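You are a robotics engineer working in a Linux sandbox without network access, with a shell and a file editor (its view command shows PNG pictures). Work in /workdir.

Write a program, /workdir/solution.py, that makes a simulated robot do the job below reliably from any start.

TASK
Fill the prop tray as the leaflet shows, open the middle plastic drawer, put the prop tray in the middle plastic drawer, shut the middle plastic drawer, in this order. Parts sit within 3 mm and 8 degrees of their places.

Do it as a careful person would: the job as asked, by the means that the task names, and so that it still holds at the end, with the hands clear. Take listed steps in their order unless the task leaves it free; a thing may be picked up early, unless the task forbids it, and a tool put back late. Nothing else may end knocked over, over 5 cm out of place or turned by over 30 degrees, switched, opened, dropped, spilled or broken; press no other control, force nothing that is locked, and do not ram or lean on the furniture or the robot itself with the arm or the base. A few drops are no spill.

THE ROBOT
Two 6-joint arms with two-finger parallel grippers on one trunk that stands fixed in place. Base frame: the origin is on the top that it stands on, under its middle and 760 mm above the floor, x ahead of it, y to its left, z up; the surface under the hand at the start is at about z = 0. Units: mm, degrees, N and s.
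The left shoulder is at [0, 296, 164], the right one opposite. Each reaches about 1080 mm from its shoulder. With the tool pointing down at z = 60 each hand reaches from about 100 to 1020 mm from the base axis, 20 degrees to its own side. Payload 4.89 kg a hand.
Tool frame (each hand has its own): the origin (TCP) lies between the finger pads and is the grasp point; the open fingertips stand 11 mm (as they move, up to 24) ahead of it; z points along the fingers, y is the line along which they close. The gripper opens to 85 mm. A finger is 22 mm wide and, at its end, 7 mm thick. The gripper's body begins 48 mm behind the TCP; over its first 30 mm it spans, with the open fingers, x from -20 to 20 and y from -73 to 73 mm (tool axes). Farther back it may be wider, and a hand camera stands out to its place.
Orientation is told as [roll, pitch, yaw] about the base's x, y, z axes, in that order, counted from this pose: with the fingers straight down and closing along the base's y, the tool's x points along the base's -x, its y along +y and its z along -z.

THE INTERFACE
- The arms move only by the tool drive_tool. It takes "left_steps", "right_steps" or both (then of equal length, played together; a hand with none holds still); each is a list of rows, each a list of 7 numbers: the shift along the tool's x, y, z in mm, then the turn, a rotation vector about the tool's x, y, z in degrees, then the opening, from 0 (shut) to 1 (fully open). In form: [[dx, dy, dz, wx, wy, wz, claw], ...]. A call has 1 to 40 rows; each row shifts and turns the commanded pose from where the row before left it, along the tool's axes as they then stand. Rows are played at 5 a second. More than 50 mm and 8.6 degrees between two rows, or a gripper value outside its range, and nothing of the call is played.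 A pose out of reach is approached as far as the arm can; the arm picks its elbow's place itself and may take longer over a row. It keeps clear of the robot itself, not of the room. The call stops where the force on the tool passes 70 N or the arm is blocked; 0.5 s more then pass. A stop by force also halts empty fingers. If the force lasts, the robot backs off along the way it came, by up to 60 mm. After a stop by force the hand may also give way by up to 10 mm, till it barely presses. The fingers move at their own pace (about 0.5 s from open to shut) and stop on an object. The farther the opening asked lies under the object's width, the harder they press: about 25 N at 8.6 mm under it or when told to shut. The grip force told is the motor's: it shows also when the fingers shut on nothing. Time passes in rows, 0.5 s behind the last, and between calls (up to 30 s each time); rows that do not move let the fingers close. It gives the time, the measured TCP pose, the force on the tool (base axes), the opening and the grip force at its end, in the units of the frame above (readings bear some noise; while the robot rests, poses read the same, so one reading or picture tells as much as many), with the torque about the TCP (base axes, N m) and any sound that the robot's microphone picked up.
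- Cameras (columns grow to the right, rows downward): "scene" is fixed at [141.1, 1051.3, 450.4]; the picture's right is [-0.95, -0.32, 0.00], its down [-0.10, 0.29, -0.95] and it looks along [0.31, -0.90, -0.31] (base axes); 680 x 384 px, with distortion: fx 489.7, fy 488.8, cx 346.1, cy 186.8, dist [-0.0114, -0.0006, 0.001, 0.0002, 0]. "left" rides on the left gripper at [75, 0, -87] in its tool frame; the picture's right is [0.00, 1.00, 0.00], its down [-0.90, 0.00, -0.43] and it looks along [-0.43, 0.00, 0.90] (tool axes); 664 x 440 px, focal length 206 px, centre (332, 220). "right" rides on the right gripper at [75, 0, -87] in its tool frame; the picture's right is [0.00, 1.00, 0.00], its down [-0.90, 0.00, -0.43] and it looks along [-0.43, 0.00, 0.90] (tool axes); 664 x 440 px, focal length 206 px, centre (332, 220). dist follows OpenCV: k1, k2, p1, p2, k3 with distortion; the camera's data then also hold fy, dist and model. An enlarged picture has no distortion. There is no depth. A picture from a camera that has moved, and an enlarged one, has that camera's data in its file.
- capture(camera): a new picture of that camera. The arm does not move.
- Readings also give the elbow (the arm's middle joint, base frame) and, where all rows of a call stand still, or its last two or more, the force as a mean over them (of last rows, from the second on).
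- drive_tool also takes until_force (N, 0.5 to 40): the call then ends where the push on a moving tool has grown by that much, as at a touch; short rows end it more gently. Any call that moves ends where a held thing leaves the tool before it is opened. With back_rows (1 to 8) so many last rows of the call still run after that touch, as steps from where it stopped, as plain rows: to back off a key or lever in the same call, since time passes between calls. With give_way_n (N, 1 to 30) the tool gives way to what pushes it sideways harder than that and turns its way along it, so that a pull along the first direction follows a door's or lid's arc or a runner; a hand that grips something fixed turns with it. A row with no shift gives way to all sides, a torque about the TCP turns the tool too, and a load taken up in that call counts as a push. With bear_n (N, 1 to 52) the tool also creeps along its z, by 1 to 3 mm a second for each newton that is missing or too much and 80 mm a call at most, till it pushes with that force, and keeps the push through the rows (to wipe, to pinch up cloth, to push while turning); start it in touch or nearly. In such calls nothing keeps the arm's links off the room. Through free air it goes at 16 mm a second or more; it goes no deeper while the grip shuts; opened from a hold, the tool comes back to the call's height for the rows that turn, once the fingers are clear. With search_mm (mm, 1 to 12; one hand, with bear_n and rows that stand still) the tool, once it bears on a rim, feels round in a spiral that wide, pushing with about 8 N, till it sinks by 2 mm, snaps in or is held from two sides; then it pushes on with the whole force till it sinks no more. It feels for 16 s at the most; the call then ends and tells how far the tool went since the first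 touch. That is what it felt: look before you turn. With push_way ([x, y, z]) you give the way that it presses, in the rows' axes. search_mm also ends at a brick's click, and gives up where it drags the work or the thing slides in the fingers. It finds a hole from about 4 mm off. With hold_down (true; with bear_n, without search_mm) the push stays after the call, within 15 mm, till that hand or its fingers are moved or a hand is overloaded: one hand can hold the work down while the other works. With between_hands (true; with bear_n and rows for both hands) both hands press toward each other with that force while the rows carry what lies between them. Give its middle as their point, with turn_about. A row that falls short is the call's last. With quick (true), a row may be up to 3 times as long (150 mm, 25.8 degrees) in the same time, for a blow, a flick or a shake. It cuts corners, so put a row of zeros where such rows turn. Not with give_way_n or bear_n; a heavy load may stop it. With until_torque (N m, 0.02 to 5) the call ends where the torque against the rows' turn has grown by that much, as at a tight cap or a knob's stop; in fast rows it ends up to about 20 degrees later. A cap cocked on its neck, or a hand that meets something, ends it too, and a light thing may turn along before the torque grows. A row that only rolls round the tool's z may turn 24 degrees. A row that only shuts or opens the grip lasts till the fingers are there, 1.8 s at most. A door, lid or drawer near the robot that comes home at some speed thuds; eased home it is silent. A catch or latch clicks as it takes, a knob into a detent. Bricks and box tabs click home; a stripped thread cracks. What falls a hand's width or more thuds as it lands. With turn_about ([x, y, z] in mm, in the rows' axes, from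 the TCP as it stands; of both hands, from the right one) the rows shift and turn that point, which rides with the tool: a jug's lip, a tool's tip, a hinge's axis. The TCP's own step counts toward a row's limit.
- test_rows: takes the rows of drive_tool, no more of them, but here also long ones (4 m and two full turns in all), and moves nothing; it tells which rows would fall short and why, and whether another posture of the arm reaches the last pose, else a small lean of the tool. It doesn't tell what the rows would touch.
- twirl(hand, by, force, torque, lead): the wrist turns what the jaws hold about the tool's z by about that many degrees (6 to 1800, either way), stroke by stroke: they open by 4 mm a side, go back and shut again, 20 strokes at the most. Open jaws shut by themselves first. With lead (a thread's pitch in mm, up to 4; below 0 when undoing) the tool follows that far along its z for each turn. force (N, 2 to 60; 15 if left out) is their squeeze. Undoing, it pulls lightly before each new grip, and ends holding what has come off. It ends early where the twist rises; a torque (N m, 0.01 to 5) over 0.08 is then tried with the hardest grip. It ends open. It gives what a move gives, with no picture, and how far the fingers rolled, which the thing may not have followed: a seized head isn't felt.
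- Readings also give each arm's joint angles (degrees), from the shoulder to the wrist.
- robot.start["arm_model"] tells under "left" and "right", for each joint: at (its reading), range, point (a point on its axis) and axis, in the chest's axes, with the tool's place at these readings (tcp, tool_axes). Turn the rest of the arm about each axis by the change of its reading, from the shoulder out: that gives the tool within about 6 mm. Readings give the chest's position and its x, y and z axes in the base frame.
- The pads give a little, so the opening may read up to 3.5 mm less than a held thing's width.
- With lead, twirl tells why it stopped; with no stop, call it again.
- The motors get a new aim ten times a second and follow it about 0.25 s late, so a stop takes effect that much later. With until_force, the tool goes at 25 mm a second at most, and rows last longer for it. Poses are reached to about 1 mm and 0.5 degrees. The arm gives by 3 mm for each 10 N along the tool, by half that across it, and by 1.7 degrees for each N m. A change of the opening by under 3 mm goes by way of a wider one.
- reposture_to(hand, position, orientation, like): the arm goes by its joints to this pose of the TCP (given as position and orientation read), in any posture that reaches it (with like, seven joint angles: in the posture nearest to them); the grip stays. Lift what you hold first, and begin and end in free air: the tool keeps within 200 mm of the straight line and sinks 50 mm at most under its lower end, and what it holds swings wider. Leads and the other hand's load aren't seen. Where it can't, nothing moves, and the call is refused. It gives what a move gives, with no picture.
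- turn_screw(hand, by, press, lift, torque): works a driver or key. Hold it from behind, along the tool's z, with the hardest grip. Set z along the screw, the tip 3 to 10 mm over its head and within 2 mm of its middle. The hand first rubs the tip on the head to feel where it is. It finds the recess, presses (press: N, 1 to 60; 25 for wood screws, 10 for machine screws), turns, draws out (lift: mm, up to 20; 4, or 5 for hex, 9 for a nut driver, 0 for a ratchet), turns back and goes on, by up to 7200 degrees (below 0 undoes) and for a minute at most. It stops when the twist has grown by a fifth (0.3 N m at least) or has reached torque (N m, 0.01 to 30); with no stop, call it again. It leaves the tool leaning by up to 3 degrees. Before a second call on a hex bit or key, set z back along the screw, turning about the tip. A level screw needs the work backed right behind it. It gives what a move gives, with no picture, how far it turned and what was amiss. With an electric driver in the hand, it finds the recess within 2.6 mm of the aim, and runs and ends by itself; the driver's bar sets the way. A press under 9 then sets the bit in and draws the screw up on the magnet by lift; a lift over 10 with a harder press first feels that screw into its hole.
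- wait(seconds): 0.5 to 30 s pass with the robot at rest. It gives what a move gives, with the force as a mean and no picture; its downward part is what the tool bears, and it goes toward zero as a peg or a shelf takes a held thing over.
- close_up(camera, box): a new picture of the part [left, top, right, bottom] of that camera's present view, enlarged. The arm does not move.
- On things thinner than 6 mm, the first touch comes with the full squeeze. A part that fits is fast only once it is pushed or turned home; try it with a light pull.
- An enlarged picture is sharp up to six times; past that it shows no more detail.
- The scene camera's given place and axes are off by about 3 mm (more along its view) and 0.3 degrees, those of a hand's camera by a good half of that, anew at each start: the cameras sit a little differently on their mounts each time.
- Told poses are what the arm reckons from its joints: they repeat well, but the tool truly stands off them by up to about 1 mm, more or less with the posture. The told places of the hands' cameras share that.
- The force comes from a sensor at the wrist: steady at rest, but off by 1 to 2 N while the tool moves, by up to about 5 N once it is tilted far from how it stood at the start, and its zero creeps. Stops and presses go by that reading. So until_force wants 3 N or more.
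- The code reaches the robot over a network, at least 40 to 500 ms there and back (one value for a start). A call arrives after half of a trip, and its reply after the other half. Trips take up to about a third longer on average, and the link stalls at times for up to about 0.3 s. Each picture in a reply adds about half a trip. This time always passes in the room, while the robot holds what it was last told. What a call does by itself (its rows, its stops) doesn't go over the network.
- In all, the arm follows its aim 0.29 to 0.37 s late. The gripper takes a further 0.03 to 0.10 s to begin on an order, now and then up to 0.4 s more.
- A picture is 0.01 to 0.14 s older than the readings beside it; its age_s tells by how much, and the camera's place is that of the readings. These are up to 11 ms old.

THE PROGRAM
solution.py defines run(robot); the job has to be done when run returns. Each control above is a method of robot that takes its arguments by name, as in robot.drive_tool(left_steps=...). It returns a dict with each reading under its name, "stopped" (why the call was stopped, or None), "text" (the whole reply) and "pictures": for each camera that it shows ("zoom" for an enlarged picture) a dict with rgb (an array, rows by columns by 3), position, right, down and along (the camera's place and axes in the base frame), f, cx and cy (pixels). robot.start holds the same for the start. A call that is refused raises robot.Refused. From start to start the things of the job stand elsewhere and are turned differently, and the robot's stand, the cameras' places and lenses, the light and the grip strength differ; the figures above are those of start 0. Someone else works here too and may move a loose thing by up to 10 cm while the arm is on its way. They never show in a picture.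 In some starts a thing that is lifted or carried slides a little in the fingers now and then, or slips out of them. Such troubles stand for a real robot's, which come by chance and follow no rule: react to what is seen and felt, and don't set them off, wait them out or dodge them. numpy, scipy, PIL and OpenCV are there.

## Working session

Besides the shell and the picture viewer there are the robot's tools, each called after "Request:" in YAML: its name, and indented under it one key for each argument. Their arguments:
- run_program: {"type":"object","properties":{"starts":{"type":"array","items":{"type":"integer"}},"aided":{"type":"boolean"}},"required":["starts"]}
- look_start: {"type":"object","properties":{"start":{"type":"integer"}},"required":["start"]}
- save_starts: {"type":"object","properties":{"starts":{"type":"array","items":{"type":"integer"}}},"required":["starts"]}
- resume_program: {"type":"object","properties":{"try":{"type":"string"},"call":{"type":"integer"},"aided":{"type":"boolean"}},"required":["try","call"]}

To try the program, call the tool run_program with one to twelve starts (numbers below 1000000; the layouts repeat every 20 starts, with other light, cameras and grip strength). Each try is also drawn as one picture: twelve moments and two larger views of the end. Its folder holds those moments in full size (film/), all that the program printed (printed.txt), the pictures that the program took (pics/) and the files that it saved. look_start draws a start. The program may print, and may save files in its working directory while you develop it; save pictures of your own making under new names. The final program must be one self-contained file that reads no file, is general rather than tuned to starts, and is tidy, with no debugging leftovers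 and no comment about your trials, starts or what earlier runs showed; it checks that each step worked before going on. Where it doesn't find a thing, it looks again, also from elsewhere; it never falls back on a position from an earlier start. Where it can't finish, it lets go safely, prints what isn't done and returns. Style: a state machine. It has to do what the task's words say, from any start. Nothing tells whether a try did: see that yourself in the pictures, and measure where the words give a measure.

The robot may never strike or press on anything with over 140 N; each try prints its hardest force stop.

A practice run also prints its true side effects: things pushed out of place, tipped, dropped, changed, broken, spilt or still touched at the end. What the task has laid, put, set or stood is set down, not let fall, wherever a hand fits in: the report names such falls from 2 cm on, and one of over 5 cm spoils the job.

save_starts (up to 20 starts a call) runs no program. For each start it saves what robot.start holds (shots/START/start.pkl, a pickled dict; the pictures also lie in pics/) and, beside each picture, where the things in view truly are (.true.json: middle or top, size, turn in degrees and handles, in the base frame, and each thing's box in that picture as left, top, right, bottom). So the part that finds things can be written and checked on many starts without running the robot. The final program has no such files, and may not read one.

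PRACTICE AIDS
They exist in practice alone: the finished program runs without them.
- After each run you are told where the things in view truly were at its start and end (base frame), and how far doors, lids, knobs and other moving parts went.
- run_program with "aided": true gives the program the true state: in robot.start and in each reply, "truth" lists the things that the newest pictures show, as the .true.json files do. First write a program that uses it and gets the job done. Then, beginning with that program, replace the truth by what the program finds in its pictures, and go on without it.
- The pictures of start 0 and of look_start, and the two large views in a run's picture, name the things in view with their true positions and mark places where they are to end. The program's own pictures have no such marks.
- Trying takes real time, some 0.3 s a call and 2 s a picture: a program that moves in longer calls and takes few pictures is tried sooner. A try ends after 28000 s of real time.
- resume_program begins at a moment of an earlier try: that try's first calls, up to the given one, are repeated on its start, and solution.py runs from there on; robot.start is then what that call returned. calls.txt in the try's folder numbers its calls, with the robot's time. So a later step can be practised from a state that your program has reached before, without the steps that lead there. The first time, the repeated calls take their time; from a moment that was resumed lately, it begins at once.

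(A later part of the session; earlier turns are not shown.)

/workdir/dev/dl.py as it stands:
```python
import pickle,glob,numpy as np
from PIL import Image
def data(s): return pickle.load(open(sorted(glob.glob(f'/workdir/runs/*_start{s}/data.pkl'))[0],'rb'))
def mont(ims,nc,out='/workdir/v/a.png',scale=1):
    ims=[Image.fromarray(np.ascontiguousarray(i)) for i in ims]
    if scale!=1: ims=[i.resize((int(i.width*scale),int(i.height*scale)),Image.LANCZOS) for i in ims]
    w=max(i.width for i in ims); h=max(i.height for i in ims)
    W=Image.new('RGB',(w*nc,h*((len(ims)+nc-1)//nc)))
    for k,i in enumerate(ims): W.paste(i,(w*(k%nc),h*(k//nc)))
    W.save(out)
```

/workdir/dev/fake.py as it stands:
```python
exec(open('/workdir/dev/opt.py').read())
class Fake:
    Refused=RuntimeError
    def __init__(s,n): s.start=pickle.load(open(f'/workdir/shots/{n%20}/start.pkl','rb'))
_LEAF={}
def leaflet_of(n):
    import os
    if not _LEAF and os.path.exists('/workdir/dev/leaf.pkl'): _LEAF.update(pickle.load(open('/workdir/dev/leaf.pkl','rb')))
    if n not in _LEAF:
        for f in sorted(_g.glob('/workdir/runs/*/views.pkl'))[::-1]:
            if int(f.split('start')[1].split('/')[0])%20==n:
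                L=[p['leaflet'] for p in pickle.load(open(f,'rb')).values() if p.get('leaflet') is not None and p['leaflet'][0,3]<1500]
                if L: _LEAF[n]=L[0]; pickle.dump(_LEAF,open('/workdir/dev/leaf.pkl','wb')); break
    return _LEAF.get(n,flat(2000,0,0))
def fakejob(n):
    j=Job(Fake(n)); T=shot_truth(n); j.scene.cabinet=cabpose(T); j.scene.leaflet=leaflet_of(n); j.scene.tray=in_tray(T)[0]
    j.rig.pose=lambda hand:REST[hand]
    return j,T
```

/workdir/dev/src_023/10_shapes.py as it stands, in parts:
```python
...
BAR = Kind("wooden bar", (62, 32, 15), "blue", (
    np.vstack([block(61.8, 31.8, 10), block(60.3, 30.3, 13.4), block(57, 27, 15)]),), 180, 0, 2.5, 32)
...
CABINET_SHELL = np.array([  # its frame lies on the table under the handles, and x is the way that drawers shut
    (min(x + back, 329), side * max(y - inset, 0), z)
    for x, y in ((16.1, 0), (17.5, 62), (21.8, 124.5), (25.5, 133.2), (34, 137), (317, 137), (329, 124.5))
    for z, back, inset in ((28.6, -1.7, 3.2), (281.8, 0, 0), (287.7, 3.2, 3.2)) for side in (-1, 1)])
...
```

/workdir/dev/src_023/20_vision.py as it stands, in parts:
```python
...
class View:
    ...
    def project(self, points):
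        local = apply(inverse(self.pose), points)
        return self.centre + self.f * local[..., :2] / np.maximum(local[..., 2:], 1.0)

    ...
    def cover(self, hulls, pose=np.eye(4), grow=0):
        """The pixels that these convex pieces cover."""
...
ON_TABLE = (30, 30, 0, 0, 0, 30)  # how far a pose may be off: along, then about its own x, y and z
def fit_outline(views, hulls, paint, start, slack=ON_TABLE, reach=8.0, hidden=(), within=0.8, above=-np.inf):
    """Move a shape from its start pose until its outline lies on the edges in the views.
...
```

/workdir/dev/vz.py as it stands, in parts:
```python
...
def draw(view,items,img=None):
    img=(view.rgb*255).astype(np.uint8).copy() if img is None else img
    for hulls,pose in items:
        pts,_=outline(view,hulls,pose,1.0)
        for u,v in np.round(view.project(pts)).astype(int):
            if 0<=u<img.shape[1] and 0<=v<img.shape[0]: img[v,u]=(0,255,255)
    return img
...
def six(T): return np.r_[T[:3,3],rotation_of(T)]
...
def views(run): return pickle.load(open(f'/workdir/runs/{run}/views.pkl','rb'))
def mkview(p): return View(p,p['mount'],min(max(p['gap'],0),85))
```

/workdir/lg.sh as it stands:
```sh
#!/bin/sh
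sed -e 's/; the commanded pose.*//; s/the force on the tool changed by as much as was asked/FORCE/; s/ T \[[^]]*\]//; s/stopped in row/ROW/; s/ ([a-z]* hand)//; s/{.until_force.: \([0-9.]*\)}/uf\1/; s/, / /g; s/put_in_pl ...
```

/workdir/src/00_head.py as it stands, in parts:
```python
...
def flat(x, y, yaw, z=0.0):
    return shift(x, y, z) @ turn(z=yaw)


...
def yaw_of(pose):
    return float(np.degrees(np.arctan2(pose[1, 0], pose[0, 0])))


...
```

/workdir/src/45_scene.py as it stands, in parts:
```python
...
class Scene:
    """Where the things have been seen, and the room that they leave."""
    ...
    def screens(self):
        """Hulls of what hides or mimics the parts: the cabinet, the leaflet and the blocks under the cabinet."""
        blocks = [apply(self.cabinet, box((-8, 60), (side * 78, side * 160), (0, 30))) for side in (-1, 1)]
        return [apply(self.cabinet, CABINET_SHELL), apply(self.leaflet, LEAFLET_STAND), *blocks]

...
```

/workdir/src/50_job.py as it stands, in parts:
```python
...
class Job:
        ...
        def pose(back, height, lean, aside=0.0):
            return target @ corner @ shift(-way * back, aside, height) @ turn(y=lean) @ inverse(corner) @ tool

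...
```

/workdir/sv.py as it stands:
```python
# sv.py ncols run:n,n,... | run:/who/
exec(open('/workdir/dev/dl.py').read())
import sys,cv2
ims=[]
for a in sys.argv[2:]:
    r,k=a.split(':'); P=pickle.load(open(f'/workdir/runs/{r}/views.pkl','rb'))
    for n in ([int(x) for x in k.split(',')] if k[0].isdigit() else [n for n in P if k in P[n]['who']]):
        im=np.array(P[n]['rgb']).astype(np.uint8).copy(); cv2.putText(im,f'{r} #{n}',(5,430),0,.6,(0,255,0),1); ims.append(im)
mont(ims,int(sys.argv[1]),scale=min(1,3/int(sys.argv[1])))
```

```bash
cd /workdir && sed -n 300,620p src/50_job.py
```

```text
            self.hover([rack[:3, 3] + 300 * UP], (0, 45, -45))
            found = find_dividers(self.rig.look(self.hand, apply(rack, box((-75, 75), (-70, 70), (0, 35)))), rack)
            scene.stock.update({kind: [pose for other, pose in found if other is kind] for kind in DIVIDERS})
        return State.INSPECT

    def look_down_front(self):
        self.hover(apply(self.scene.cabinet, [(HANDLE[:, 0].min(), 0, 375)]),
                   yaw_of(self.scene.cabinet) + np.array([0, 30, -30, 60, -60, 180]))
        return self.rig.look(self.hand)

    def locate_cabinet(self):
        scene = self.scene
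        drawer = apply(scene.cabinet, box((-scene.drawer_out, 20), (-122, 122), (184,)))
        fit = fit_outline([self.look_down_front()], CABINET_BODY, "white", scene.cabinet, reach=25,
                          hidden=[drawer] if scene.drawer_out > 15 else [])
        print("   cabinet", np.round([*(inverse(scene.cabinet) @ fit.pose)[:2, 3], yaw_of(inverse(scene.cabinet) @ fit.pose), fit.support], 2))
        if fit.support < 0.45:
            raise Trouble("the cabinet is not made out")
        scene.cabinet = fit.pose

    def over_tray(self, twist):
        """The tool's pose from which its camera sees the whole rim."""
        return shift(*self.scene.tray[:3, 3]) @ turn(z=twist) @ shift(45, 0, 160) @ DOWN

    def tall_toys(self, tray):
        return [apply(tray @ place.pose, 1.1 * place.kind.points)
                for place in (*self.scene.filled, self.place) if place.kind.size[2] > 35]

    def locate_tray(self, hidden=()):
        """Look at the tray from over it, and follow it if it has been moved."""
        scene = self.scene
        for _ in range(3):
            view = self.rig.look(self.hand, apply(scene.tray, box((-115, 115), (-97, 97), (0, 30))))
            fit = fit_tray([view], scene.tray, [*hidden, *self.tall_toys(scene.tray), apply(scene.cabinet, TOP_HANDLE)])
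            print("   tray", np.round([*(inverse(scene.tray) @ fit.pose)[:2, 3], yaw_of(inverse(scene.tray) @ fit.pose), fit.support, fit.seen], 2))
            if fit.support > 0.55:
                scene.tray = fit.pose
                return view
            found = None if self.stowed else find_tray([self.rig.look(self.hand)], scene.tray)
            if found is None:
                break
            scene.tray = found
            self.travel(self.hand, self.over_tray(lean_and_twist(self.rig.pose(self.hand))[1]))
        raise Trouble("the tray is not where it was")

    def go_over_tray(self):
        twist = yaw_of(self.scene.cabinet) if self.stowed else lean_and_twist(self.rig.pose(self.hand))[1]
        for hand, extra in itertools.product((self.hand, OTHER[self.hand]), (0, 180, 90, -90)):
            if self.can_bring(hand, self.over_tray(twist + extra)):
                return self.bring(hand, self.over_tray(twist + extra))
        raise Trouble("no camera can be brought over the tray")

    def inspect(self):
        """See how the parts lie in the tray, and choose what to do next."""
        scene = self.scene
        if scene.filled:
            self.go_over_tray()
            view = self.locate_tray()
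            for place in list(scene.filled):
                target = scene.tray @ place.pose
                if place.kind in DIVIDERS:
                    fit = fit_divider([view], place.kind, target, slack=(0.5, 3, 0, 0, 0, 2))
                else:
                    fit = fit_part([view], place.kind, target, reach=12,
                                   hidden=[apply(scene.tray, TAB_BODY), apply(scene.cabinet, TOP_HANDLE)])
                miss = inverse(target) @ fit.pose
                print("   sits", place.kind.name, np.round([*miss[:2, 3], yaw_of(miss), fit.support], 2))
                if fit.support > 0.45 and (place.kind not in DIVIDERS or length(miss[:2, 3]) < 2):
                    scene.filled[place] = miss
                elif not self.stowed and (place.kind not in DIVIDERS or place is self.place):
                    del scene.filled[place]
                    self.lost[place.kind] = target[:3, 3]
        for self.place in LEAFLET:
            if self.place not in scene.filled:
                return State.SEARCH if self.place.kind in self.lost else State.PICK
            miss, nudges = scene.filled[self.place], self.nudges[self.place]
            allowed = 2.6 if scene.drawer_out or nudges > 2 else 1.8
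            movable = self.place.kind not in DIVIDERS and nudges < 6 and not (
                self.stowed and (inverse(scene.cabinet) @ scene.tray @ self.place.pose)[0, 3] > -70)
            if movable and (length(miss[:2, 3]) > allowed or abs(yaw_of(miss)) > 2.5 * allowed):
                return State.ADJUST
        return State.SHUT if self.stowed else State.STOW if scene.drawer_out > TRAVEL - 10 else State.OPEN

    # ---- filling the tray

    def placings(self, room, tool):
        """The poses in the tray's frame in which a part that is held so can be put in its place."""
        poses = [self.place.pose @ turn(z=extra) for extra in range(0, 360, max(self.place.kind.period, 30))]
        ends = [(pose, self.scene.tray @ pose @ tool) for pose in poses if abs((pose @ tool)[0, 0]) > 0.95]
        return [pose for pose, end in ends if room.allows([end, backed_off(end)], 0)]

    def way_to_tray(self, grasp, start):
        """The shortest route over the tray with a part, and its pose in the tray; None if there is none."""
        room = self.free_room(grasp.hand, grasp.width, load=grasp.load)
        for extra in (0, 30, -30):
            ways = [(room.route(start, self.over_tray(lean_and_twist(self.scene.tray @ pose @ grasp.tool)[1] + extra)),
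                     pose) for pose in self.placings(room, grasp.tool)]
            if any(route for route, _ in ways):
                return min((way for way in ways if way[0]), key=lambda way: len(way[0]))
        return None

    def grasps(self, kind, thing):
        """Ways to take a thing, each with its cost."""
        room_for = functools.cache(self.free_room)
        fittings = [solid for solid in self.scene.fittings() if solid.distances(thing[None, :3, 3])[0] > 0]
        taken = apply(thing, 1.1 * kind.body)
        for (pitch, roll, spin, slide, higher), play in itertools.product(holds_on(kind), (20, 10, 6)):
            tool, width = tool_on(kind, spin, slide, pitch, roll, higher), width_across(kind, spin)
            pose, gap = thing @ tool, width + play
            hands = [hand for hand in HANDS if room_for(hand, gap).allows([pose], 5, 0)
                     and room_for(hand, FULL_GAP).allows([backed_off(pose), backed_off(pose, 140)], 5)]
            if not hands or (aside := leeway(fittings, hand_balls(gap), [pose, pose @ shift(z=-10)])) < 0.5:
                continue
            again = sum(apart(pose, old) < 6 and askew(pose, old) < 12 for old in self.missed)
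            cost = (25 * self.scene.crowding(apply(pose, finger_skin(gap)), taken) + 150 * again + 20 - play
                    + abs(pitch) + 2 * abs(roll) + abs(slide) + 5 * higher + 15 * max(0, 3 - aside))
            for hand in hands:
                room = room_for(hand, gap)
                direct = kind is self.place.kind and pitch == roll == slide == 0 and bool(self.placings(room, tool))
                yield (cost + 100 * (not direct) + 2 * max(0, 25 - room.clearance(pose)) + 8 * (hand != self.hand)
                       + abs(length(pose[:2, 3] - room.arm.base[:2]) - 480) / 20,
                       Grasp(hand, kind, thing, tool, width, gap, direct))

    def choose_grasp(self, parts):
        """The best way to take any of these parts (form and pose), or None."""
        options = []
        for rank, (kind, thing) in enumerate(parts):
            spare = any(apart(thing, pose) < 30 for pose in self.scene.spares)
            for cost, grasp in self.grasps(kind, thing):
                if grasp.tool[2, 2] > -0.99 and any(option[0] < 100 for option in options):
                    break
                options.append((cost + 15 * rank + 1000 * spare, grasp))
        for cost, grasp in sorted(options, key=lambda option: option[0])[:40]:
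            pose = grasp.thing @ grasp.tool
            if self.can_bring(grasp.hand, backed_off(pose)) and (
                    not grasp.direct or self.way_to_tray(grasp, backed_off(pose, 110))):
                print("   grasp", grasp.kind.name, grasp.hand, round(cost), grasp.direct, grasp.gap, np.round(grasp.thing[:3, 3]), np.round(grasp.tool[:3, 3]))
                return grasp
        return None

    def sight(self, kind, thing):
        """Where the thing under the hand is now, or None."""
        view, screens = self.rig.look(self.hand, bounds(kind, thing, 20)), self.scene.screens()
        near = [] if self.stray or kind in STRIPS else [
            pose for pose in find_toys([view], kind, screens) if apart(pose, thing) < 60]
        if kind in DIVIDERS:
            fit = fit_divider([view], kind, thing, reach=6)
        else:
            fit = fit_part([view], kind, near[0] if near else thing, hidden=screens[:2])
        print("   sight", np.round([*(inverse(thing) @ fit.pose)[:2, 3], yaw_of(inverse(thing) @ fit.pose), fit.support], 2))
        return nearest_turn(kind, fit.pose, thing) if near or fit.support > 0.65 else None

    def pick(self):
        rig, scene = self.rig, self.scene
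        if self.stray and scene.under_cabinet(apply(self.stray[1], self.stray[0].points)):
            return State.DRAW_OUT
        stock = scene.stock.setdefault(self.place.kind, [])
        grasp = self.choose_grasp([self.stray] if self.stray else [(self.place.kind, pose) for pose in stock])
        if grasp is None:
            if self.stray:
                return State.SLIDE_CLEAR
            self.lost[self.place.kind] = (stock[0] if stock else scene.cabinet)[:3, 3]
            raise Trouble(f"no {self.place.kind.name} is in sight and in reach")
        hand, kind = grasp.hand, grasp.kind
        stock[:] = [pose for pose in stock if apart(pose, grasp.thing) > 10]
        if kind not in STRIPS:
            scene.spares += stock
        self.bring(hand, backed_off(grasp.thing @ grasp.tool))
        thing = self.sight(kind, grasp.thing)
        if thing is not None and max(apart(thing, grasp.thing), askew(thing, grasp.thing)) > 8:
            self.stray = kind, thing
            return State.PICK
        self.missed.append(grasp.thing @ grasp.tool)
        self.lost[self.place.kind], self.stray = grasp.thing[:3, 3], None
        if thing is None:
            raise Trouble(f"the {kind.name} is not where it was")
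        pose = thing @ grasp.tool
        rig.opening[hand] = grasp.gap
        self.expect_free(rig.move(hand, backed_off(pose, 90), 3))
        if kind in TOPPLED.values():
            felt = self.touch_down(pose)
            if felt > 5:
                raise Trouble("something is in the way of the fingertips")
            thing = shift(z=felt + 0.3 + tip_reach(grasp.width) - tip_reach(grasp.gap)) @ thing
            rig.move(hand, thing @ grasp.tool)
        else:
            self.feel_to(pose)
        rig.grip(hand, 0)
        if not max(grasp.width - 6, 1.5) < rig.gap(hand) < grasp.width + 5:
            raise Trouble(f"the fingers did not close on the {kind.name}")
        self.grasp = replace(grasp, thing=thing, tool=inverse(thing) @ rig.pose(hand))
        self.missed.pop()
        del self.lost[self.place.kind]
        self.expect_free(rig.move(hand, shift(z=12) @ pose, 6))
        self.expect_free(rig.move(hand, backed_off(shift(z=12) @ pose, 110)))
        self.expect_held()
        return State.PLACE if grasp.direct else State.SET_ASIDE if kind is self.place.kind else State.HAND_OVER

    def tool_in_part(self):
        """Look how the part sits in the fingers now.  Returns the tool's pose in its frame."""
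        rig, kind, tool = self.rig, self.grasp.kind, self.grasp.tool
        view = rig.look(self.hand, bounds(kind, rig.pose(self.hand) @ inverse(tool), 12))
        thing = view.tool @ inverse(tool)
        if kind in DIVIDERS:
            fit = fit_outline([view], kind.hulls, "redness", thing, (10, 0.3, 0, 0, 0, 0.3), 5, within=0.6)
        else:
            fit = fit_part([view], kind, thing, (4, 1, 1, 0, 1, 4))
            if fit.support > 0.6 and abs((fit.pose - thing)[2, 3]) > 4.5:
                return inverse(fit.pose) @ view.tool
            fit = fit_part([view], kind, thing, (4, 1, 0, 0, 0, 4))
        print("   held", kind.name, np.round([*(inverse(thing) @ fit.pose)[:3, 3], *rotation_of(inverse(thing) @ fit.pose), fit.support, fit.seen], 2))
        slide = inverse(thing) @ fit.pose if fit.support > 0.5 else np.eye(4)
        along = tool[:3, 0] @ slide[:3, 3]
        if kind not in DIVIDERS and abs(along) < 2:  # hardly more than the picture is sure of
            along *= 0.4
        return inverse(shift(*along * tool[:3, 0]) @ turn(z=yaw_of(slide))) @ tool

    def put_in_place(self):
        grasp, kind, rig, hand, scene = self.grasp, self.grasp.kind, self.rig, self.hand, self.scene
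        way = self.way_to_tray(grasp, rig.aim[hand])
        if way is None:
            raise Trouble(f"no way to the tray with the {kind.name}")
        route, place = way
        self.expect_free(rig.follow(hand, route))
        self.locate_tray([bounds(kind, rig.pose(hand) @ inverse(grasp.tool), 3)])
        self.expect_free(rig.move(hand, shift(z=62) @ scene.tray @ place @ grasp.tool))
        self.expect_held()
        tool = self.tool_in_part()
        if kind in DIVIDERS:
            self.slot_in(scene.tray @ place, tool)
        else:
            pose = self.clear_of_dividers(scene.tray @ place @ shift(-kind.settle) @ tool, rig.gap(hand) + 3.3)
            self.come_down(pose, (26, 9))
            self.set_down(pose)
        scene.filled[self.place] = np.eye(4)
        return State.INSPECT

    def clear_of_dividers(self, pose, gap):
        """The pose, raised until the sloping backs of fingers that are so far apart keep off the dividers."""
        lowest = self.scene.tray[2, 3] + 24.8 - 1.27 * max(0, (CELL_WIDTH - gap) / 2 - 8.2)
        return shift(z=max(0, lowest + tip_reach(self.place.kind.width) - pose[2, 3])) @ pose

    def slot_in(self, target, tool):
        """Dip one end of a divider into its slot, slide it against the wall, level it and push it home."""
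        rig, hand = self.rig, self.hand
        way = np.sign(tool[0, 0])
        corner = shift(way * self.grasp.kind.size[0] / 2, 0, -10)
        dip = way * np.degrees(7 / self.grasp.kind.size[0])

        def pose(back, height, lean, aside=0.0):
            return target @ corner @ shift(-way * back, aside, height) @ turn(y=lean) @ inverse(corner) @ tool

        self.come_down(pose(2, 0, dip), (45, 33))
        for aside in (0, 1.3, -1.3):
            self.feel_to(pose(2, 24, dip, aside), force=10)
            if not rig.move(hand, pose(2, 15, dip, aside), 2, until_force=4):
                break
        else:
            raise Trouble("the divider does not find its slot")
        self.expect_free(rig.move(hand, pose(0.7, 14.7, dip, aside), 1))
        self.expect_free(rig.move(hand, pose(-0.5, 14.4, dip, aside), 1))
        self.feel_to(pose(-0.8, 8, dip, aside), 1.5, 5)
        rig.move(hand, pose(-0.3, -2, 0, aside), 1.2, until_force=6)
        depth = (rig.pose(hand) - pose(0, 0, 0))[2, 3]
        print("   depth", round(depth, 2), aside)
        if depth > 8:
            raise Trouble("the divider does not go into its slots")
        self.let_go(10)
        if abs(depth) > 1.2:  # it may have slid in the fingers
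            top = target @ tips_on(self.place.kind, tool)
            rig.grip(hand, 0)
            depth = self.touch_down(top, 8)
            print("   tamped", round(depth, 2))
            self.expect_free(rig.move(hand, shift(z=50) @ top))
            if depth > 1.5:
                self.lost[self.place.kind] = target[:3, 3]
                raise Trouble("the divider does not go home")

    def adjust(self):
        """Take hold of a toy that lies off its place, and shift it there."""
        rig, hand, kind = self.rig, self.hand, self.place.kind
        self.nudges[self.place] += 1
        target, miss = self.scene.tray @ self.place.pose, self.scene.filled[self.place]
        print(f"ADJUST: {kind.name}", np.round([*miss[:2, 3], yaw_of(miss)], 1))
        tools = sorted((tool_on(kind, spin) for spin in (0, 180)), key=lambda tool: askew(target @ tool, rig.pose(hand)))
        gap = kind.width + 6
        tool = next((tool for tool in tools if self.can_bring(hand, shift(z=62) @ target @ tool, gap)), tools[0])
        if kind is BAR:
            top = tips_on(kind, tool)
            self.drag(target @ miss @ top, target @ top)
            return State.INSPECT
        start = self.clear_of_dividers(target @ miss @ tool, CELL_WIDTH)
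        self.bring(hand, shift(z=62) @ start, gap)
        self.come_down(start, (26, 0))
        rig.grip(hand, kind.width - 5)
        end = at_height(target @ tool, start[2, 3])
        self.expect_free(rig.move(hand, shift(z=4) @ start, 2))
        self.come_down(end, (4,))
        self.set_down(end)
        return State.INSPECT

    # ---- the drawer

    def drawer_tool(self, point, reach, gap, twists):
        """A hand that can go with this point of the drawer all the way, and its pose with the drawer shut."""
        options = []
        for hand in HANDS:
            room = self.free_room(hand, gap, without=("handle", "drawer"))
            for slope, skew, twist in itertools.product((20, 30, 40, 50), range(-40, 41, 10), twists):
                tool = point @ turn(y=slope) @ turn(z=skew) @ turn(y=-90) @ DOWN @ turn(z=twist) @ shift(z=-reach)
                least = min(room.clearance(self.scene.cabinet @ shift(-out) @ tool @ shift(z=-back))
                            for out, back in ((5, 0), (0, 40), (70, 0), (140, 0), (TRAVEL, 0), (TRAVEL, 40)))
                if least > 4:
                    options.append((2 * slope + abs(skew) - min(least, 20), hand, tool))
        if not options:
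            raise Trouble("the drawer is out of reach")
        return min(options, key=lambda option: option[0])[1:]

    def open_drawer(self):
        rig = self.rig
        self.locate_cabinet()
```

```bash
cd /workdir && sed -n 620,900p src/50_job.py; cat dev/wrap.py dev/e15.py build.sh
```

```text
        self.locate_cabinet()
        hand, tool = self.drawer_tool(PULL_POINT, 17, 38, (90, -90))
        start = self.scene.cabinet @ shift(-self.scene.drawer_out) @ tool
        self.bring(hand, start @ shift(z=-40), 38)
        self.feel_to(start)
        rig.grip(hand, 0)
        stopped = "the fingers did not close on the drawer's handle alone"
        if 3 < rig.gap(hand) < 15:
            stopped = rig.glide(hand, [self.scene.cabinet @ shift(-TRAVEL, 0, -0.5) @ tool], 5, until_force=15)
            self.scene.drawer_out = max(0, -(inverse(self.scene.cabinet) @ rig.pose(hand) @ inverse(tool))[0, 3])
        rig.grip(hand, 38)
        self.expect_free(rig.move(hand, rig.aim[hand] @ shift(z=-40)) or stopped)
        return State.STOW

    def locate_drawer(self):
        """Look into the open drawer.  Returns where it stands."""
        drawer = self.scene.cabinet @ shift(-self.scene.drawer_out)
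        self.hover(apply(drawer, [(35, 0, 330)]), yaw_of(drawer) + np.array([0, 30, -30]))
        fit = fit_outline([self.rig.look(self.hand)], (DRAWER_RIM, HANDLE), "pale", drawer, reach=20,
                          hidden=[apply(self.scene.cabinet, box((-25, 330), (-135, 135), (0, 287)))])
        print("   drawer", np.round([*(inverse(drawer) @ fit.pose)[:2, 3], yaw_of(inverse(drawer) @ fit.pose), fit.support], 2))
        self.scene.drawer_out = -(inverse(self.scene.cabinet) @ fit.pose)[0, 3] if fit.support > 0.5 else self.handle_out()
        if self.scene.drawer_out < TRAVEL - 10 or fit.support <= 0.5:
            raise Trouble("the drawer is not open")
        return fit.pose

    def handle_out(self):
        """How far the middle handle stands out from the others, seen from straight over them."""
        self.locate_cabinet()
        view = self.rig.look(self.hand, apply(self.scene.cabinet, box((-self.scene.drawer_out - 50, 20), (-60, 60), (176,))))
        outs = np.arange(-10, self.scene.drawer_out + 40, 0.25)
        lines = apply(self.scene.cabinet, box(HANDLE[:, 0].min() - outs, (-4, 0, 4), (176,))).reshape(len(outs), 3, 3)
        plastic = np.median(view.sample(view.paint("pale"), view.project(lines)), axis=1) > 0.5
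        print("   handle out", outs[plastic.argmin()])
        return max(0.0, outs[plastic.argmin()])

    def stow(self):
        """Carry the tray into the drawer, if possible with the toys that roll at the front, within reach."""
        rig, scene, drawer = self.rig, self.scene, self.locate_drawer()
        body = balls(box(np.linspace(-92, 92, 7), np.linspace(-74, 74, 6), (15, 40)), 15)
        for spin, hand in itertools.product((90, -90), (self.hand, OTHER[self.hand])):
            tool = TRAY_TAB @ turn(z=spin) @ DOWN @ shift(z=-tip_reach(6))
            end = drawer @ TRAY_STOWED @ turn(z=-spin)
            above = shift(*-28 * drawer[:2, 0], 85) @ end
            lookout = self.over_tray(lean_and_twist(scene.tray @ tool)[1])
            room = self.free_room(hand, 6, load=moved(inverse(tool), body))
            route = room.route(shift(z=20) @ scene.tray @ tool, above @ tool)
            if (route and self.can_bring(hand, lookout)
                    and self.free_room(hand, 22, without=("drawer",)).allows([scene.tray @ tool, end @ tool], 3)):
                break
        else:
            raise Trouble("no hand can take the tray to the drawer")
        self.bring(hand, lookout)
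        planned = scene.tray
        self.locate_tray()
        if apart(planned, scene.tray) > 4 or askew(planned, scene.tray) > 2:
            return State.INSPECT
        rig.opening[hand] = 20
        self.expect_free(rig.move(hand, shift(z=40) @ scene.tray @ tool, 12))
        self.come_down(scene.tray @ tool, (15, 0))
        rig.grip(hand, 0)
        if not 3 < rig.gap(hand) < 10:
            raise Trouble("the fingers did not close on the tray's tab")
        self.carry_tray([shift(z=20) @ rig.aim[hand], *route], end)
        return State.INSPECT

    def carry_tray(self, route, end):
        """Take the tray along a route and set it down at the end pose, or back where it stood if it meets something."""
        rig, scene, hand = self.rig, self.scene, self.hand
        tool = inverse(scene.tray) @ rig.pose(hand)
        stopped = rig.glide(hand, route, 5)
        if not stopped:
            carried = rig.pose(hand) @ inverse(tool)
            fit = fit_tray([rig.look(hand)], carried, self.tall_toys(carried), (0.5, 3, 8, 3, 0, 0.5))
            print("   carried", np.round([*(inverse(carried) @ fit.pose)[:3, 3], *rotation_of(inverse(carried) @ fit.pose), fit.support, fit.seen], 2))
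            if fit.support > 0.7:
                tool = inverse(fit.pose) @ rig.pose(hand)
            route.append(shift(z=72) @ end @ tool)
            stopped = rig.glide(hand, [route[-1], shift(z=18) @ end @ tool], 5, until_force=5)
        if stopped and rig.holds(hand):
            rig.glide(hand, route[np.argmin([apart(pose, rig.pose(hand)) for pose in route])::-1], 5)
        elif length((rig.pose(hand) - end @ tool)[:2, 3]) < 35:
            scene.tray, self.stowed = end, True
        if rig.holds(hand):
            rig.move(hand, shift(z=-5) @ scene.tray @ tool, 1, until_force=4)
        print("   stowed", (inverse(end @ tool) @ rig.pose(hand))[:3, 3])
        self.let_go(12)
        self.expect_free(stopped)

    def shut_drawer(self):
        """Push the drawer home with shut fingers, so slowly that nothing in it rolls."""
        rig = self.rig
        hand, tool = self.drawer_tool(PUSH_POINT, tip_reach(0), 0, (0, 90, -90, 180))
        self.bring(hand, self.scene.cabinet @ shift(-self.scene.drawer_out) @ tool @ shift(z=-40), 0)
        for out, step in ((max(self.scene.drawer_out - 8, 14), 2), (14, 4), (0.5 - 1.5 * min(self.visits[State.SHUT], 3), 1)):
            stopped = rig.glide(hand, [self.scene.cabinet @ shift(-out) @ tool], step, until_force=8)
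            if stopped:
                break
        self.scene.drawer_out = max(0, -(inverse(self.scene.cabinet) @ rig.pose(hand) @ inverse(tool))[0, 3])
        print("   pushed", (inverse(self.scene.cabinet) @ rig.pose(hand) @ inverse(tool))[:3, 3])
        self.expect_free(rig.move(hand, rig.pose(hand) @ shift(z=-50)))
        self.scene.drawer_out = self.handle_out()
        if self.scene.drawer_out > 3:
            raise Trouble("the drawer is not shut")
        self.shut = True
        return State.WITHDRAW

    # ---- when things go wrong, and the end

    def recover(self):
        """Get the hand clear, and choose where to take up the job again."""
        rig, hand = self.rig, self.hand
        if self.grasp is not None:
            if rig.holds(hand):
                self.expect_free(rig.move(hand, backed_off(rig.pose(hand), 110), 6))
                return State.SET_ASIDE
            self.lost[self.place.kind], self.grasp = rig.pose(hand)[:3, 3], None
        self.stray = None
        rig.grip(hand, max(rig.gap(hand) + 4, 8))
        back = rig.pose(hand) @ shift(z=-40 * (rig.pose(hand)[2, 3] < 250))
        rig.glide(hand, [back, at_height(back, max(back[2, 3], 100))], until_force=15)
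        self.turn_wrist(hand, False)
        if self.stowed:
            return State.SHUT if self.visits[State.SHUT] or self.visits[State.RECOVER] > 2 else State.INSPECT
        return State.SEARCH if self.place and self.place.kind in self.lost else State.SURVEY

    def search(self):
        """Look from three sides for a part that has fallen or lies amiss; by the cabinet, look under it."""
        scene, kind, views = self.scene, self.place.kind, []
        spot = shift(*self.lost.pop(kind)[:2])
        twist = lean_and_twist(self.rig.pose(self.hand))[1]
        for side in (-1, 0, 1):
            if scene.under_cabinet(apply(spot, upright((0, 40)))):
                self.bring_camera([spot @ turn(z=yaw_of(scene.cabinet) + side * skew) @ sloped(slope) @ shift(z=-220)
                                   for slope in (35, 45) for skew in (30, 15, 0)])
            else:
                self.hover(apply(spot @ turn(z=40 * self.visits[State.SEARCH] + 120 * side), box((70,), (0,), (200, 290, 380))),
                           twist + np.array([0, 60, -60, 120, -120, 180]))
            views.append(self.rig.look(self.hand, apply(spot, upright((0, 170)))))
        screens = [*scene.screens(), *scene.settled_parts(), *(apply(pose, kind.body) for pose in scene.spares),
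                   apply(scene.tray, TAB_BODY)]
        self.stray = find_stray(views, kind, spot[:3, 3], screens)
        scene.views = scene.views[:8] + views
        return State.PICK if self.stray else State.SURVEY

    def pinches(self, kind, thing):
        """Ways to draw a thing from under the cabinet, the best first: hand, opening and the poses on the way in."""
        cabinet, taken = self.scene.cabinet, bounds(kind, thing, 4)
        shell, out = Solid(CABINET_SHELL, cabinet), -cabinet[:3, 0]
        skews = sorted(range(-45, 46, 3), key=lambda skew: abs(wrap(yaw_of(inverse(cabinet) @ thing) - skew, 90)))
        for bite, slope, skew, far in itertools.product((9, 4, 2), (40, 31, 22), skews[:24], (70, 45, 22)):
            pose, gap = pinch_on(kind, thing, cabinet @ turn(z=skew), slope, bite)
            way = [shift(*(far + 35) * out + 80 * UP) @ pose, shift(*far * out) @ pose, pose]
            fingers = box((11,), np.outer((-1, 1), (gap / 2, gap / 2 + 8)).ravel(), tip_reach(gap) - np.arange(2, 40))
            if shell.distances(apply(pose, fingers)).min() < 0 or self.scene.crowding(
                    np.vstack([apply(at, UNDERSIDE) for at in straight(pose, way[1], 6)]), taken) > 1:
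                continue
            for hand in (self.hand, OTHER[self.hand]):
                room = self.free_room(hand, gap)
                room.arm = copy.copy(room.arm)
                room.arm.flipped, room.ground = True, 40
                if room.allows(way, -3):
                    print("   pinch", hand, bite, slope, skew, far, round(gap))
                    yield hand, gap, way

    def draw_out(self):
        """Pinch the end of a part that lies under the cabinet, and draw it forward."""
        rig, (kind, thing) = self.rig, self.stray
        self.lost[self.place.kind] = thing[:3, 3]
        for hand, gap, (above, entry, pose) in self.pinches(kind, thing):
            self.turn_wrist(hand, True)
            self.bring(hand, above, gap)
            self.come_down(entry, (4, 0))
            rig.move(hand, pose, 1.5, until_force=3.5)
            rig.grip(hand, max(gap - 22, 0))
            rig.move(hand, entry, 3, until_force=6)
            self.lost[self.place.kind] = (thing + rig.pose(hand) - pose)[:3, 3]
            rig.grip(hand, gap)
            self.feel_to(above)
            self.turn_wrist(hand, False)
            return State.SEARCH
        raise Trouble(f"the {kind.name} lies too far under the cabinet")

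    def slide_clear(self):
        """Slide a flat part to where the fingers can get round it."""
        (kind, thing), scene = self.stray, self.scene
        self.lost[self.place.kind] = thing[:3, 3]
        fittings, (x, y, _) = scene.fittings(), np.array(kind.size) / 2
        edge = balls(frame((-x, x), (-y, y), 0, 13), 0)
        tools = [tips_on(kind, flat(along * x, across * y, spin) @ DOWN) for across, along, spin
                 in itertools.product((0, 0.6, -0.6), (0, 0.4, -0.4, 0.8, -0.8), (0, 180, 90, 270))]
        for far, bearing in itertools.product((20, 35, 55, 80, 110), yaw_of(thing) + np.arange(0, 360, 30)):
            way = [thing, *straight(thing, shift(*apply(turn(z=bearing), (far, 0, 0))) @ thing, 5)]
            if (leeway(fittings, edge, way) < min(leeway(fittings, edge, way[:1]), 1) - 1
                    or scene.crowding(apply(way[-1], edge[:, :3]), bounds(kind, thing, 4)) > 2
                    or not any(cost < 190 for cost, _ in self.grasps(kind, way[-1]))):
                continue
            for tool, hand in itertools.product(tools, (self.hand, OTHER[self.hand])):
                poses = [pose @ tool for pose in way]
                if (leeway(fittings, hand_balls(0), poses) > 1.5 and self.free_room(hand, 0).allows(poses)
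                        and all(apart(poses[0], old) > 4 for old in self.missed)
                        and self.can_bring(hand, poses[0] @ shift(z=-60), 0)):
                    print("   slide", far, round(bearing), np.round(tool[:2, 3]))
                    self.missed.append(poses[0])
                    self.hand = hand
                    self.drag(poses[0], poses[-1])
                    return State.SEARCH
        raise Trouble(f"the {kind.name} cannot be got at")

    def meetings(self):
        """Poses in which one hand shows a toppled divider to the other, with the grasp in which that one takes it."""
        grasp, kind, taker = self.grasp, self.place.kind, OTHER[self.hand]
        for x, y, yaw, flip, spin in itertools.product((400, 330, 470), (0, -80, 80), (0, 25, -25), (0, 180), (0, 180)):
            shown = flat(x, y, yaw + 90 - 90 * SIDE[self.hand], 150) @ turn(x=-45)
            pose, thing = shown @ turn(z=flip) @ grasp.tool, shown @ turn(x=90)
            held_at = (inverse(thing) @ pose)[0, 3]
            yield pose, Grasp(taker, kind, thing, tool_on(kind, spin, held_at - np.copysign(48, held_at)), 3, 24)

    def hand_over(self):
        """Pass a divider that is held by its edges to the other hand, which takes it by its faces."""
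        rig, giver, load = self.rig, self.hand, self.grasp.load
        for pose, grasp in self.meetings():
            end, room = grasp.thing @ grasp.tool, self.room(grasp.hand, grasp.gap, other_at=pose)
            if (self.free_room(grasp.hand, grasp.gap).allows([end])
                    and self.room(giver, load=load).allows([pose, pose @ shift(z=-90)])
                    and self.room(giver, load=load).route(rig.aim[giver], pose)
                    and room.route(rig.aim[grasp.hand], end @ shift(z=-80))):
                break
        else:
            raise Trouble("the hands cannot meet")
        self.travel(giver, pose, load)
        rig.grip(grasp.hand, grasp.gap)
        self.travel(grasp.hand, end @ shift(z=-80))
        stopped = rig.move(grasp.hand, end, 5, until_force=5)
        if not stopped:
            rig.grip(grasp.hand, 0)
        if rig.holds(grasp.hand) and rig.gap(grasp.hand) < 6:
            self.hand, self.grasp = grasp.hand, grasp
        idle = OTHER[self.hand]
        rig.grip(idle, 32)
        self.expect_free(rig.move(idle, rig.aim[idle] @ shift(z=-90), 10))
        self.park(idle)
        if self.hand == giver:
            raise Trouble("the other hand did not get the divider")
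        return State.SET_ASIDE

    def set_aside(self):
        """Lay a part that is held awkwardly on a free spot, from where it can be taken properly."""
        grasp, kind = self.grasp, self.grasp.kind
        room = self.free_room(self.hand, grasp.width + 10, load=grasp.load)
        rooms = [self.free_room(hand, kind.width + 20) for hand in HANDS]
        proper = [(other, tool) for other in rooms for tool in (tool_on(kind, 0), tool_on(kind, 180))
                  if self.placings(other, tool)]
        spots = self.scene.free_spots(max(kind.size[0] / 2 + 15, 60), self.rig.pose(self.hand)[:3, 3])
        for spot, extra in itertools.product(spots, (0, 45, -45, 90, -90)):
            thing = flat(*spot[:2], yaw_of(grasp.thing) + extra, kind.size[2] / 2)
            pose = thing @ grasp.tool
            if (room.allows([pose, shift(z=75) @ pose], 25)
                    and any(other.allows([thing @ tool, shift(z=110) @ thing @ tool], 25) for other, tool in proper)
                    and room.route(self.rig.aim[self.hand], shift(z=75) @ pose)):
                self.travel(self.hand, shift(z=75) @ pose, grasp.load)
                self.come_down(pose, (12,))
                self.set_down(shift(z=-4) @ pose if kind in STRIPS else pose)
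                self.stray = kind, thing
                return State.PICK
        raise Trouble(f"no free spot for the {kind.name}")

    def withdraw(self):
        """Put down what may still be held, and take the hands away."""
        if self.rig.holds(self.hand):
            self.rig.move(self.hand, at_height(self.rig.aim[self.hand], 20), 4, until_force=4)
            self.let_go(8)
        for hand in (self.hand, OTHER[self.hand]):
            self.park(hand)
        return State.END


def run(robot):
    Job(robot).run()


# ================= development wrapper
import sys as _sys, pickle as _pickle, traceback as _tb, time as _time
class _Spy:
    def __init__(s, robot):
        s._r = robot; s.start = robot.start; s.Refused = robot.Refused; s.n = 0; s.pics = {}; s.last = robot.start; s.truth = {}
    def __getattr__(s, name):
        f = getattr(s._r, name)
        def call(**kw):
            r = f(**kw); s.n += 1
            who = '/'.join(x.name for x in _tb.extract_stack()[:-1] if x.name not in ('_run_module_as_main','_run_code','rest','look','run','_run','<module>','follow','move','call'))[-60:]
            if 'left_position' in r: s.last = r
            if name == 'drive_tool':
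                for h in HANDS:
                    if h + '_steps' in kw:
                        print(f"#{s.n} {r['time_s']} {who} {h[0]} n{len(kw[h+'_steps'])}", {k: v for k, v in kw.items() if 'steps' not in k} or '', r[h+'_position'], r[h+'_orientation'], 'F', r[h+'_contact_force'], 'T', r[h+'_wrist_torque'], 'gap', r[h+'_finger_gap'], r[h+'_grasp_force'], r['stopped'] or '', *[f'{k}:{v}' for k, v in r.items() if 'sound' in k or 'heard' in k], file=_log)
            for k, p in r.get('pictures', {}).items():
                s.pics[s.n] = dict(p, who=who, hand=kw.get('camera'), gap=s.last.get(kw.get('camera', '') + '_finger_gap'), truth=r.get('truth'), mount=getattr(s.job.rig.mount.get(kw.get('camera')),'pose',None), tray=s.job.scene.tray, cabinet=s.job.scene.cabinet, leaflet=s.job.scene.leaflet, rack=s.job.scene.rack, stock={k.name:list(v) for k,v in s.job.scene.stock.items()}, spares=list(s.job.scene.spares), filled=[LEAFLET.index(q) for q in s.job.scene.filled], place=s.job.place and LEAFLET.index(s.job.place), tool=s.job.grasp and s.job.grasp.tool)
                new = [t for t in r.get('truth') or [] if str(t) not in s.truth and 'inside' not in t['name']]
                for t in new: s.truth[str(t)] = 1
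                print(f"#{s.n} pic {who}", *[(t['name'], t['centre'], t.get('yaw', t.get('now')), t.get('tilt')) for t in new], file=_log)
            return r
        return call
class _Tee:
    def write(s, t):
        _log.write(t)
        s.buf = getattr(s, 'buf', '') + t
        if s.buf.endswith('\n'):
            if not s.buf.startswith('  '): _out.write(s.buf[:200].rstrip() + '\n')
            s.buf = ''
    def flush(s): pass
def run(robot):
    global _log, _out
    _log = open('log.txt', 'w'); _out = _sys.stdout; _sys.stdout = _Tee()
    np.set_printoptions(precision=2, suppress=True, linewidth=200)
    spy = _Spy(robot); spy.job = Job(spy); t0 = _time.process_time()
    try:
        globals().get('experiment', Job.run)(spy.job)
    except Exception:
        _tb.print_exc(file=_log); _out.write("CRASH " + repr(_sys.exc_info()[1])[:150])
    print('  cpu', _time.process_time() - t0)
    _sys.stdout = _out; _log.close(); _pickle.dump(spy.pics, open('views.pkl', 'wb'))
def experiment(job):
    """resumed with six parts in"""
    job.place=LEAFLET[6]; job.scene.filled={p:np.eye(4) for p in LEAFLET[:6]}
    orig=job.inspect
    def insp():
        s=orig()
        return State.END if len(job.scene.filled)>6 else s
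    job.inspect=insp; globals()['PATIENCE']=16
    job.run()
#!/bin/sh
# ./build.sh dev [experiment.py] | ./build.sh final
cd /workdir
if [ "$1" = final ]; then cat src/*.py | grep -v '^ *print("   ' > solution.py; else cat src/*.py dev/wrap.py $2 > solution.py; fi
python3 -c "exec(open('solution.py').read())" && wc -l solution.py
```

```bash
cd /workdir && ./lg.sh 024_start32 | grep -v '^     off' | grep -n 'stray\|state\|pic experiment/search\|PICK\|SEARCH' | head -50; python3 sv.py 3 024_start32:81,84,86; cat dev/vz.py; cat dev/replay.py
```

```text
1:   state SURVEY
18:   state INSPECT
28:   state PICK
29:PICK: no wooden bar is in sight and in reach
30:   state RECOVER
33:   state SEARCH
36:#21 pic experiment/search
39:#24 pic experiment/search
41:#26 pic experiment/search
42:   stray [(0.59 15 np.float64(648.4) np.float64(-388.5) np.float64(7.5))]
43:   state SURVEY
62:   state INSPECT
72:   state PICK
73:PICK: no wooden bar is in sight and in reach
74:   state RECOVER
77:   state SEARCH
80:#51 pic experiment/search
83:#54 pic experiment/search
85:#56 pic experiment/search
86:   stray [(0.59 15 np.float64(648.2) np.float64(-388.5) np.float64(7.5))]
87:   state SURVEY
106:   state INSPECT
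116:   state PICK
117:PICK: no wooden bar is in sight and in reach
118:   state RECOVER
121:   state SEARCH
124:#81 pic experiment/search
127:#84 pic experiment/search
129:#86 pic experiment/search
130:   stray [(0.59 15 np.float64(648.3) np.float64(-388.2) np.float64(7.5))]
131:   state SURVEY
150:   state INSPECT
160:   state WITHDRAW
import glob as _g
for _f in sorted(_g.glob('/workdir/src/*.py')): exec(compile(open(_f).read(),_f,'exec'))
exec(open('/workdir/dev/dl.py').read())
np.set_printoptions(precision=2,suppress=True,linewidth=220)
def draw(view,items,img=None):
    img=(view.rgb*255).astype(np.uint8).copy() if img is None else img
    for hulls,pose in items:
        pts,_=outline(view,hulls,pose,1.0)
        for u,v in np.round(view.project(pts)).astype(int):
            if 0<=u<img.shape[1] and 0<=v<img.shape[0]: img[v,u]=(0,255,255)
    return img
def tpose(t,z=None): return flat(*t['centre'][:2],t['yaw'],t['centre'][2] if z is None else z)
def six(T): return np.r_[T[:3,3],rotation_of(T)]
STARTS=sorted({int(f.split('start')[1].split('/')[0]) for f in _g.glob('/workdir/runs/*_start*/data.pkl')})
def drawfit(view,hulls,paint,pose,reach=4,img=None,tol=1.2):
    img=(view.rgb*255).astype(np.uint8).copy() if img is None else img
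    pts,n=outline(view,hulls,pose,1.5); px=view.project(pts); k=view.sample(view.open,px)>.99
    if not k.any(): return img
    o,ok=find_edges(view,paint,px[k],n[k],reach)
    for (u,v),a,b in zip(px[k],o,ok): cv2.circle(img,(int(round(u)),int(round(v))),1,(255,0,255) if not b else (0,255,0) if abs(a)<tol else (255,0,0) if a>0 else (0,128,255),-1)
    return img
def mounts(D): return {h:fit_mount(D[h+'_fing1']).pose for h in HANDS}
KINDS={'carrot':CARROT,'eggplant':EGGPLANT,'lemon':LEMON,'pod':POD,'pepper':PEPPER,'bar':BAR}
def cabpose(T):
    d=[t for t in T if t['name']=='middle plastic drawer'][0]; i=[t for t in T if t['name']=='middle plastic drawer inside']
    v=np.array(d['centre'][:2])-d['handles'][0][:2]
    return flat(*d['handles'][0][:2],np.degrees(np.arctan2(v[1],v[0])))
def shot_truth(s):
    import json
    out=[]
    for f in _g.glob(f'/workdir/shots/{s%20}/pics/*.true.json'):
        j=json.load(open(f)); j=j['things'] if isinstance(j,dict) else j
        for t in j:
            t.pop('box',None)
            if t not in out: out.append(t)
    return out
def views(run): return pickle.load(open(f'/workdir/runs/{run}/views.pkl','rb'))
def mkview(p): return View(p,p['mount'],min(max(p['gap'],0),85))
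exec(open('/workdir/dev/fake.py').read())
import re
def job_at(run,n):
    """an offline Job as it stood at call n of a run"""
    s=int(run.split('start')[1]); j=Job(Fake(s)); V=views(run)
    ks=[k for k in V if k<=n]; p=V[ks[-1]]
    c=j.scene; c.cabinet,c.leaflet,c.tray=p['cabinet'],p['leaflet'],p['tray']; j.place=LEAFLET[p['place'] or 0]
    c.views=[mkview(V[k]) for k in ks if V[k]['who']=='survey'][-4:]; c.rack=find_rack(c.views); c.filled={LEAFLET[i]:np.eye(4) for i in p.get('filled') or []}
    R=dict(j.rig.reading)
    for l in open(f'/workdir/runs/{run}/log.txt'):
        m=re.match(r'#(\d+) \S+ \S+ ([lr]) n\d+ (\{.*?\})? *(\[.*?\]) (\[.*?\]).*gap (\S+)',l)
        if m and int(m[1])<=n:
            h={'l':'left','r':'right'}[m[2]]; R[h+'_position']=eval(m[4]); R[h+'_orientation']=eval(m[5]); R[h+'_finger_gap']=float(m[6]); j.hand=h
    j.rig.reading=R; j.rig.aim={h:j.rig.pose(h) for h in HANDS}
    return j,V
def why(room,pose):
    po=room.arm.posture(pose)
    if po is None: return 'out of reach'
    (arm,travel),hand=po,moved(pose,room.hand); body=np.vstack([hand,arm+(0,0,0,5)])
    return dict(travel=round(travel),other=round(spacing(body,room.other_arm)-20),self=round(min(spacing(hand,arm[6:]),spacing(arm[:6],arm[14:]))),low=round((arm[:6,2]-arm[:6,3]).min()-CLUTTER_TOP),solids=[round(s.spacing(body)) for s in room.solids])
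```

View /workdir/v/a.png

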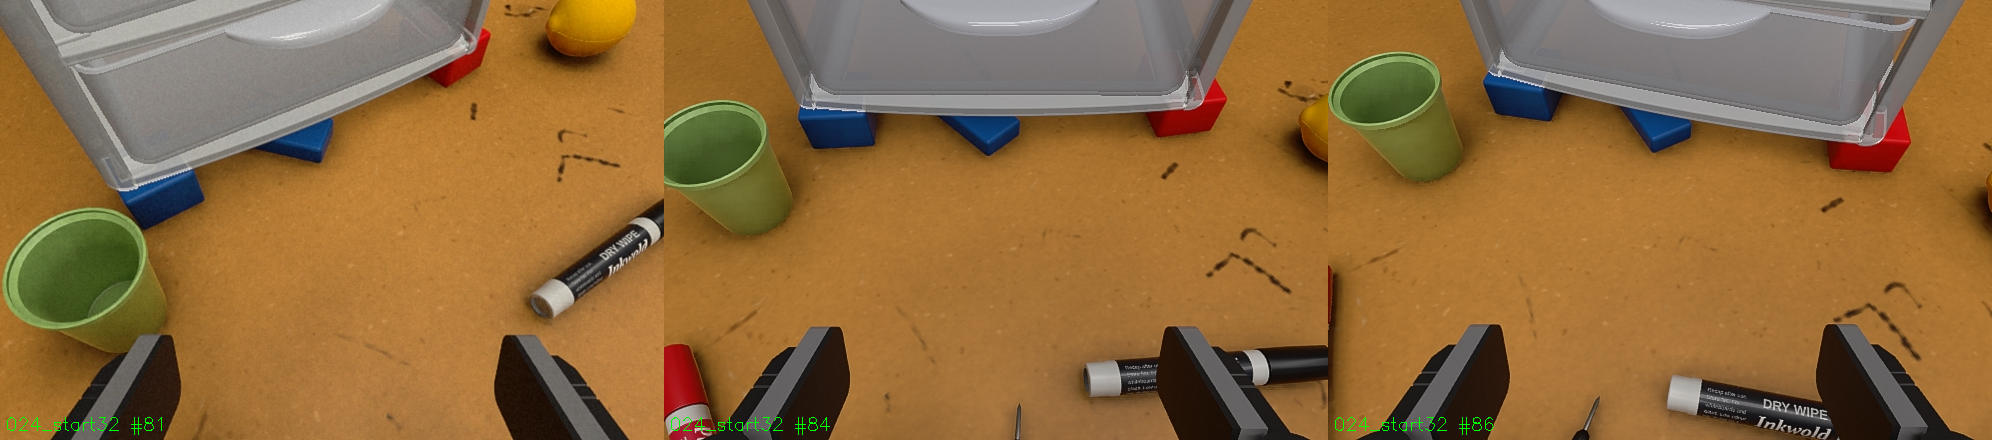

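```bash
cd /workdir && cat > dev/t43.py <<'E'
exec(open('/workdir/dev/vz.py').read())
exec(open('/workdir/dev/replay.py').read())
V=views('024_start32')
sc=Scene(); p=V[86]; sc.cabinet,sc.leaflet,sc.tray=p['cabinet'],p['leaflet'],p['tray']
print([t for t in p['truth'] if 'bar' in t['name'] or 'drawer' in t['name']])
print(sc.cabinet[:3,3],yaw_of(sc.cabinet))
vs=[mkview(V[k]) for k in (81,84,86)]
for v in vs: v.open&=~v.cover(sc.screens(),grow=1)
for st in (flat(648.3,-388.2,5,7.5),flat(649,-392,5,7.5)):
  for above in (4-7.5,-99):
    f=fit_outline(vs,BAR.hulls,'blue',st,ON_TABLE,8,(),1.2,above); print(above,six(f.pose),f.support,f.seen)
ims=[]
for v in vs:
    im=draw(v,[(BAR.hulls,f.pose),((CABINET_SHELL,),sc.cabinet)])
    u,w=np.round(v.project(f.pose[:3,3])).astype(int)
    ims.append(cv2.resize(im[w-50:w+70,u-80:u+80],None,fx=4,fy=4,interpolation=cv2.INTER_NEAREST))
cv2.imwrite('v/a.png',np.hstack(ims)[...,::-1])
E
python3 dev/t43.py
```

```text
[{'name': 'flat wooden bar', 'centre': [649.0, -392.0, 8.0], 'size': [62.0, 32.0, 15.0], 'yaw': 5.0, 'tilt': 0, 'foot_top_z': [0.0, 15.0]}, {'name': 'middle plastic drawer', 'centre': [741.0, -487.0, 136.0], 'handles': [[608.0, -382.0, 183.0]], 'moves': 'slides', 'axis': [-0.78, 0.62, 0.0], 'now': 0.0, 'shut_open': [0.0, 210.0]}, {'name': 'middle plastic drawer inside', 'top': [704.0, -457.0, 122.0], 'size': [216.0, 184.0], 'yaw': -128.0}]
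[ 608.18 -381.28    0.  ] -38.15588835105366
-3.5 [ 649.69 -390.12    7.5     0.      0.      6.43] 1.0 0.02857142857142857
-99 [ 651.59 -393.22    7.5     0.      0.      5.35] 0.8446601941747572 0.3678571428571429
-3.5 [ 650.21 -390.92    7.5     0.      0.      4.84] 1.0 0.02857142857142857
-99 [ 651.62 -393.2     7.5     0.      0.      5.4 ] 0.8446601941747572 0.3678571428571429
```

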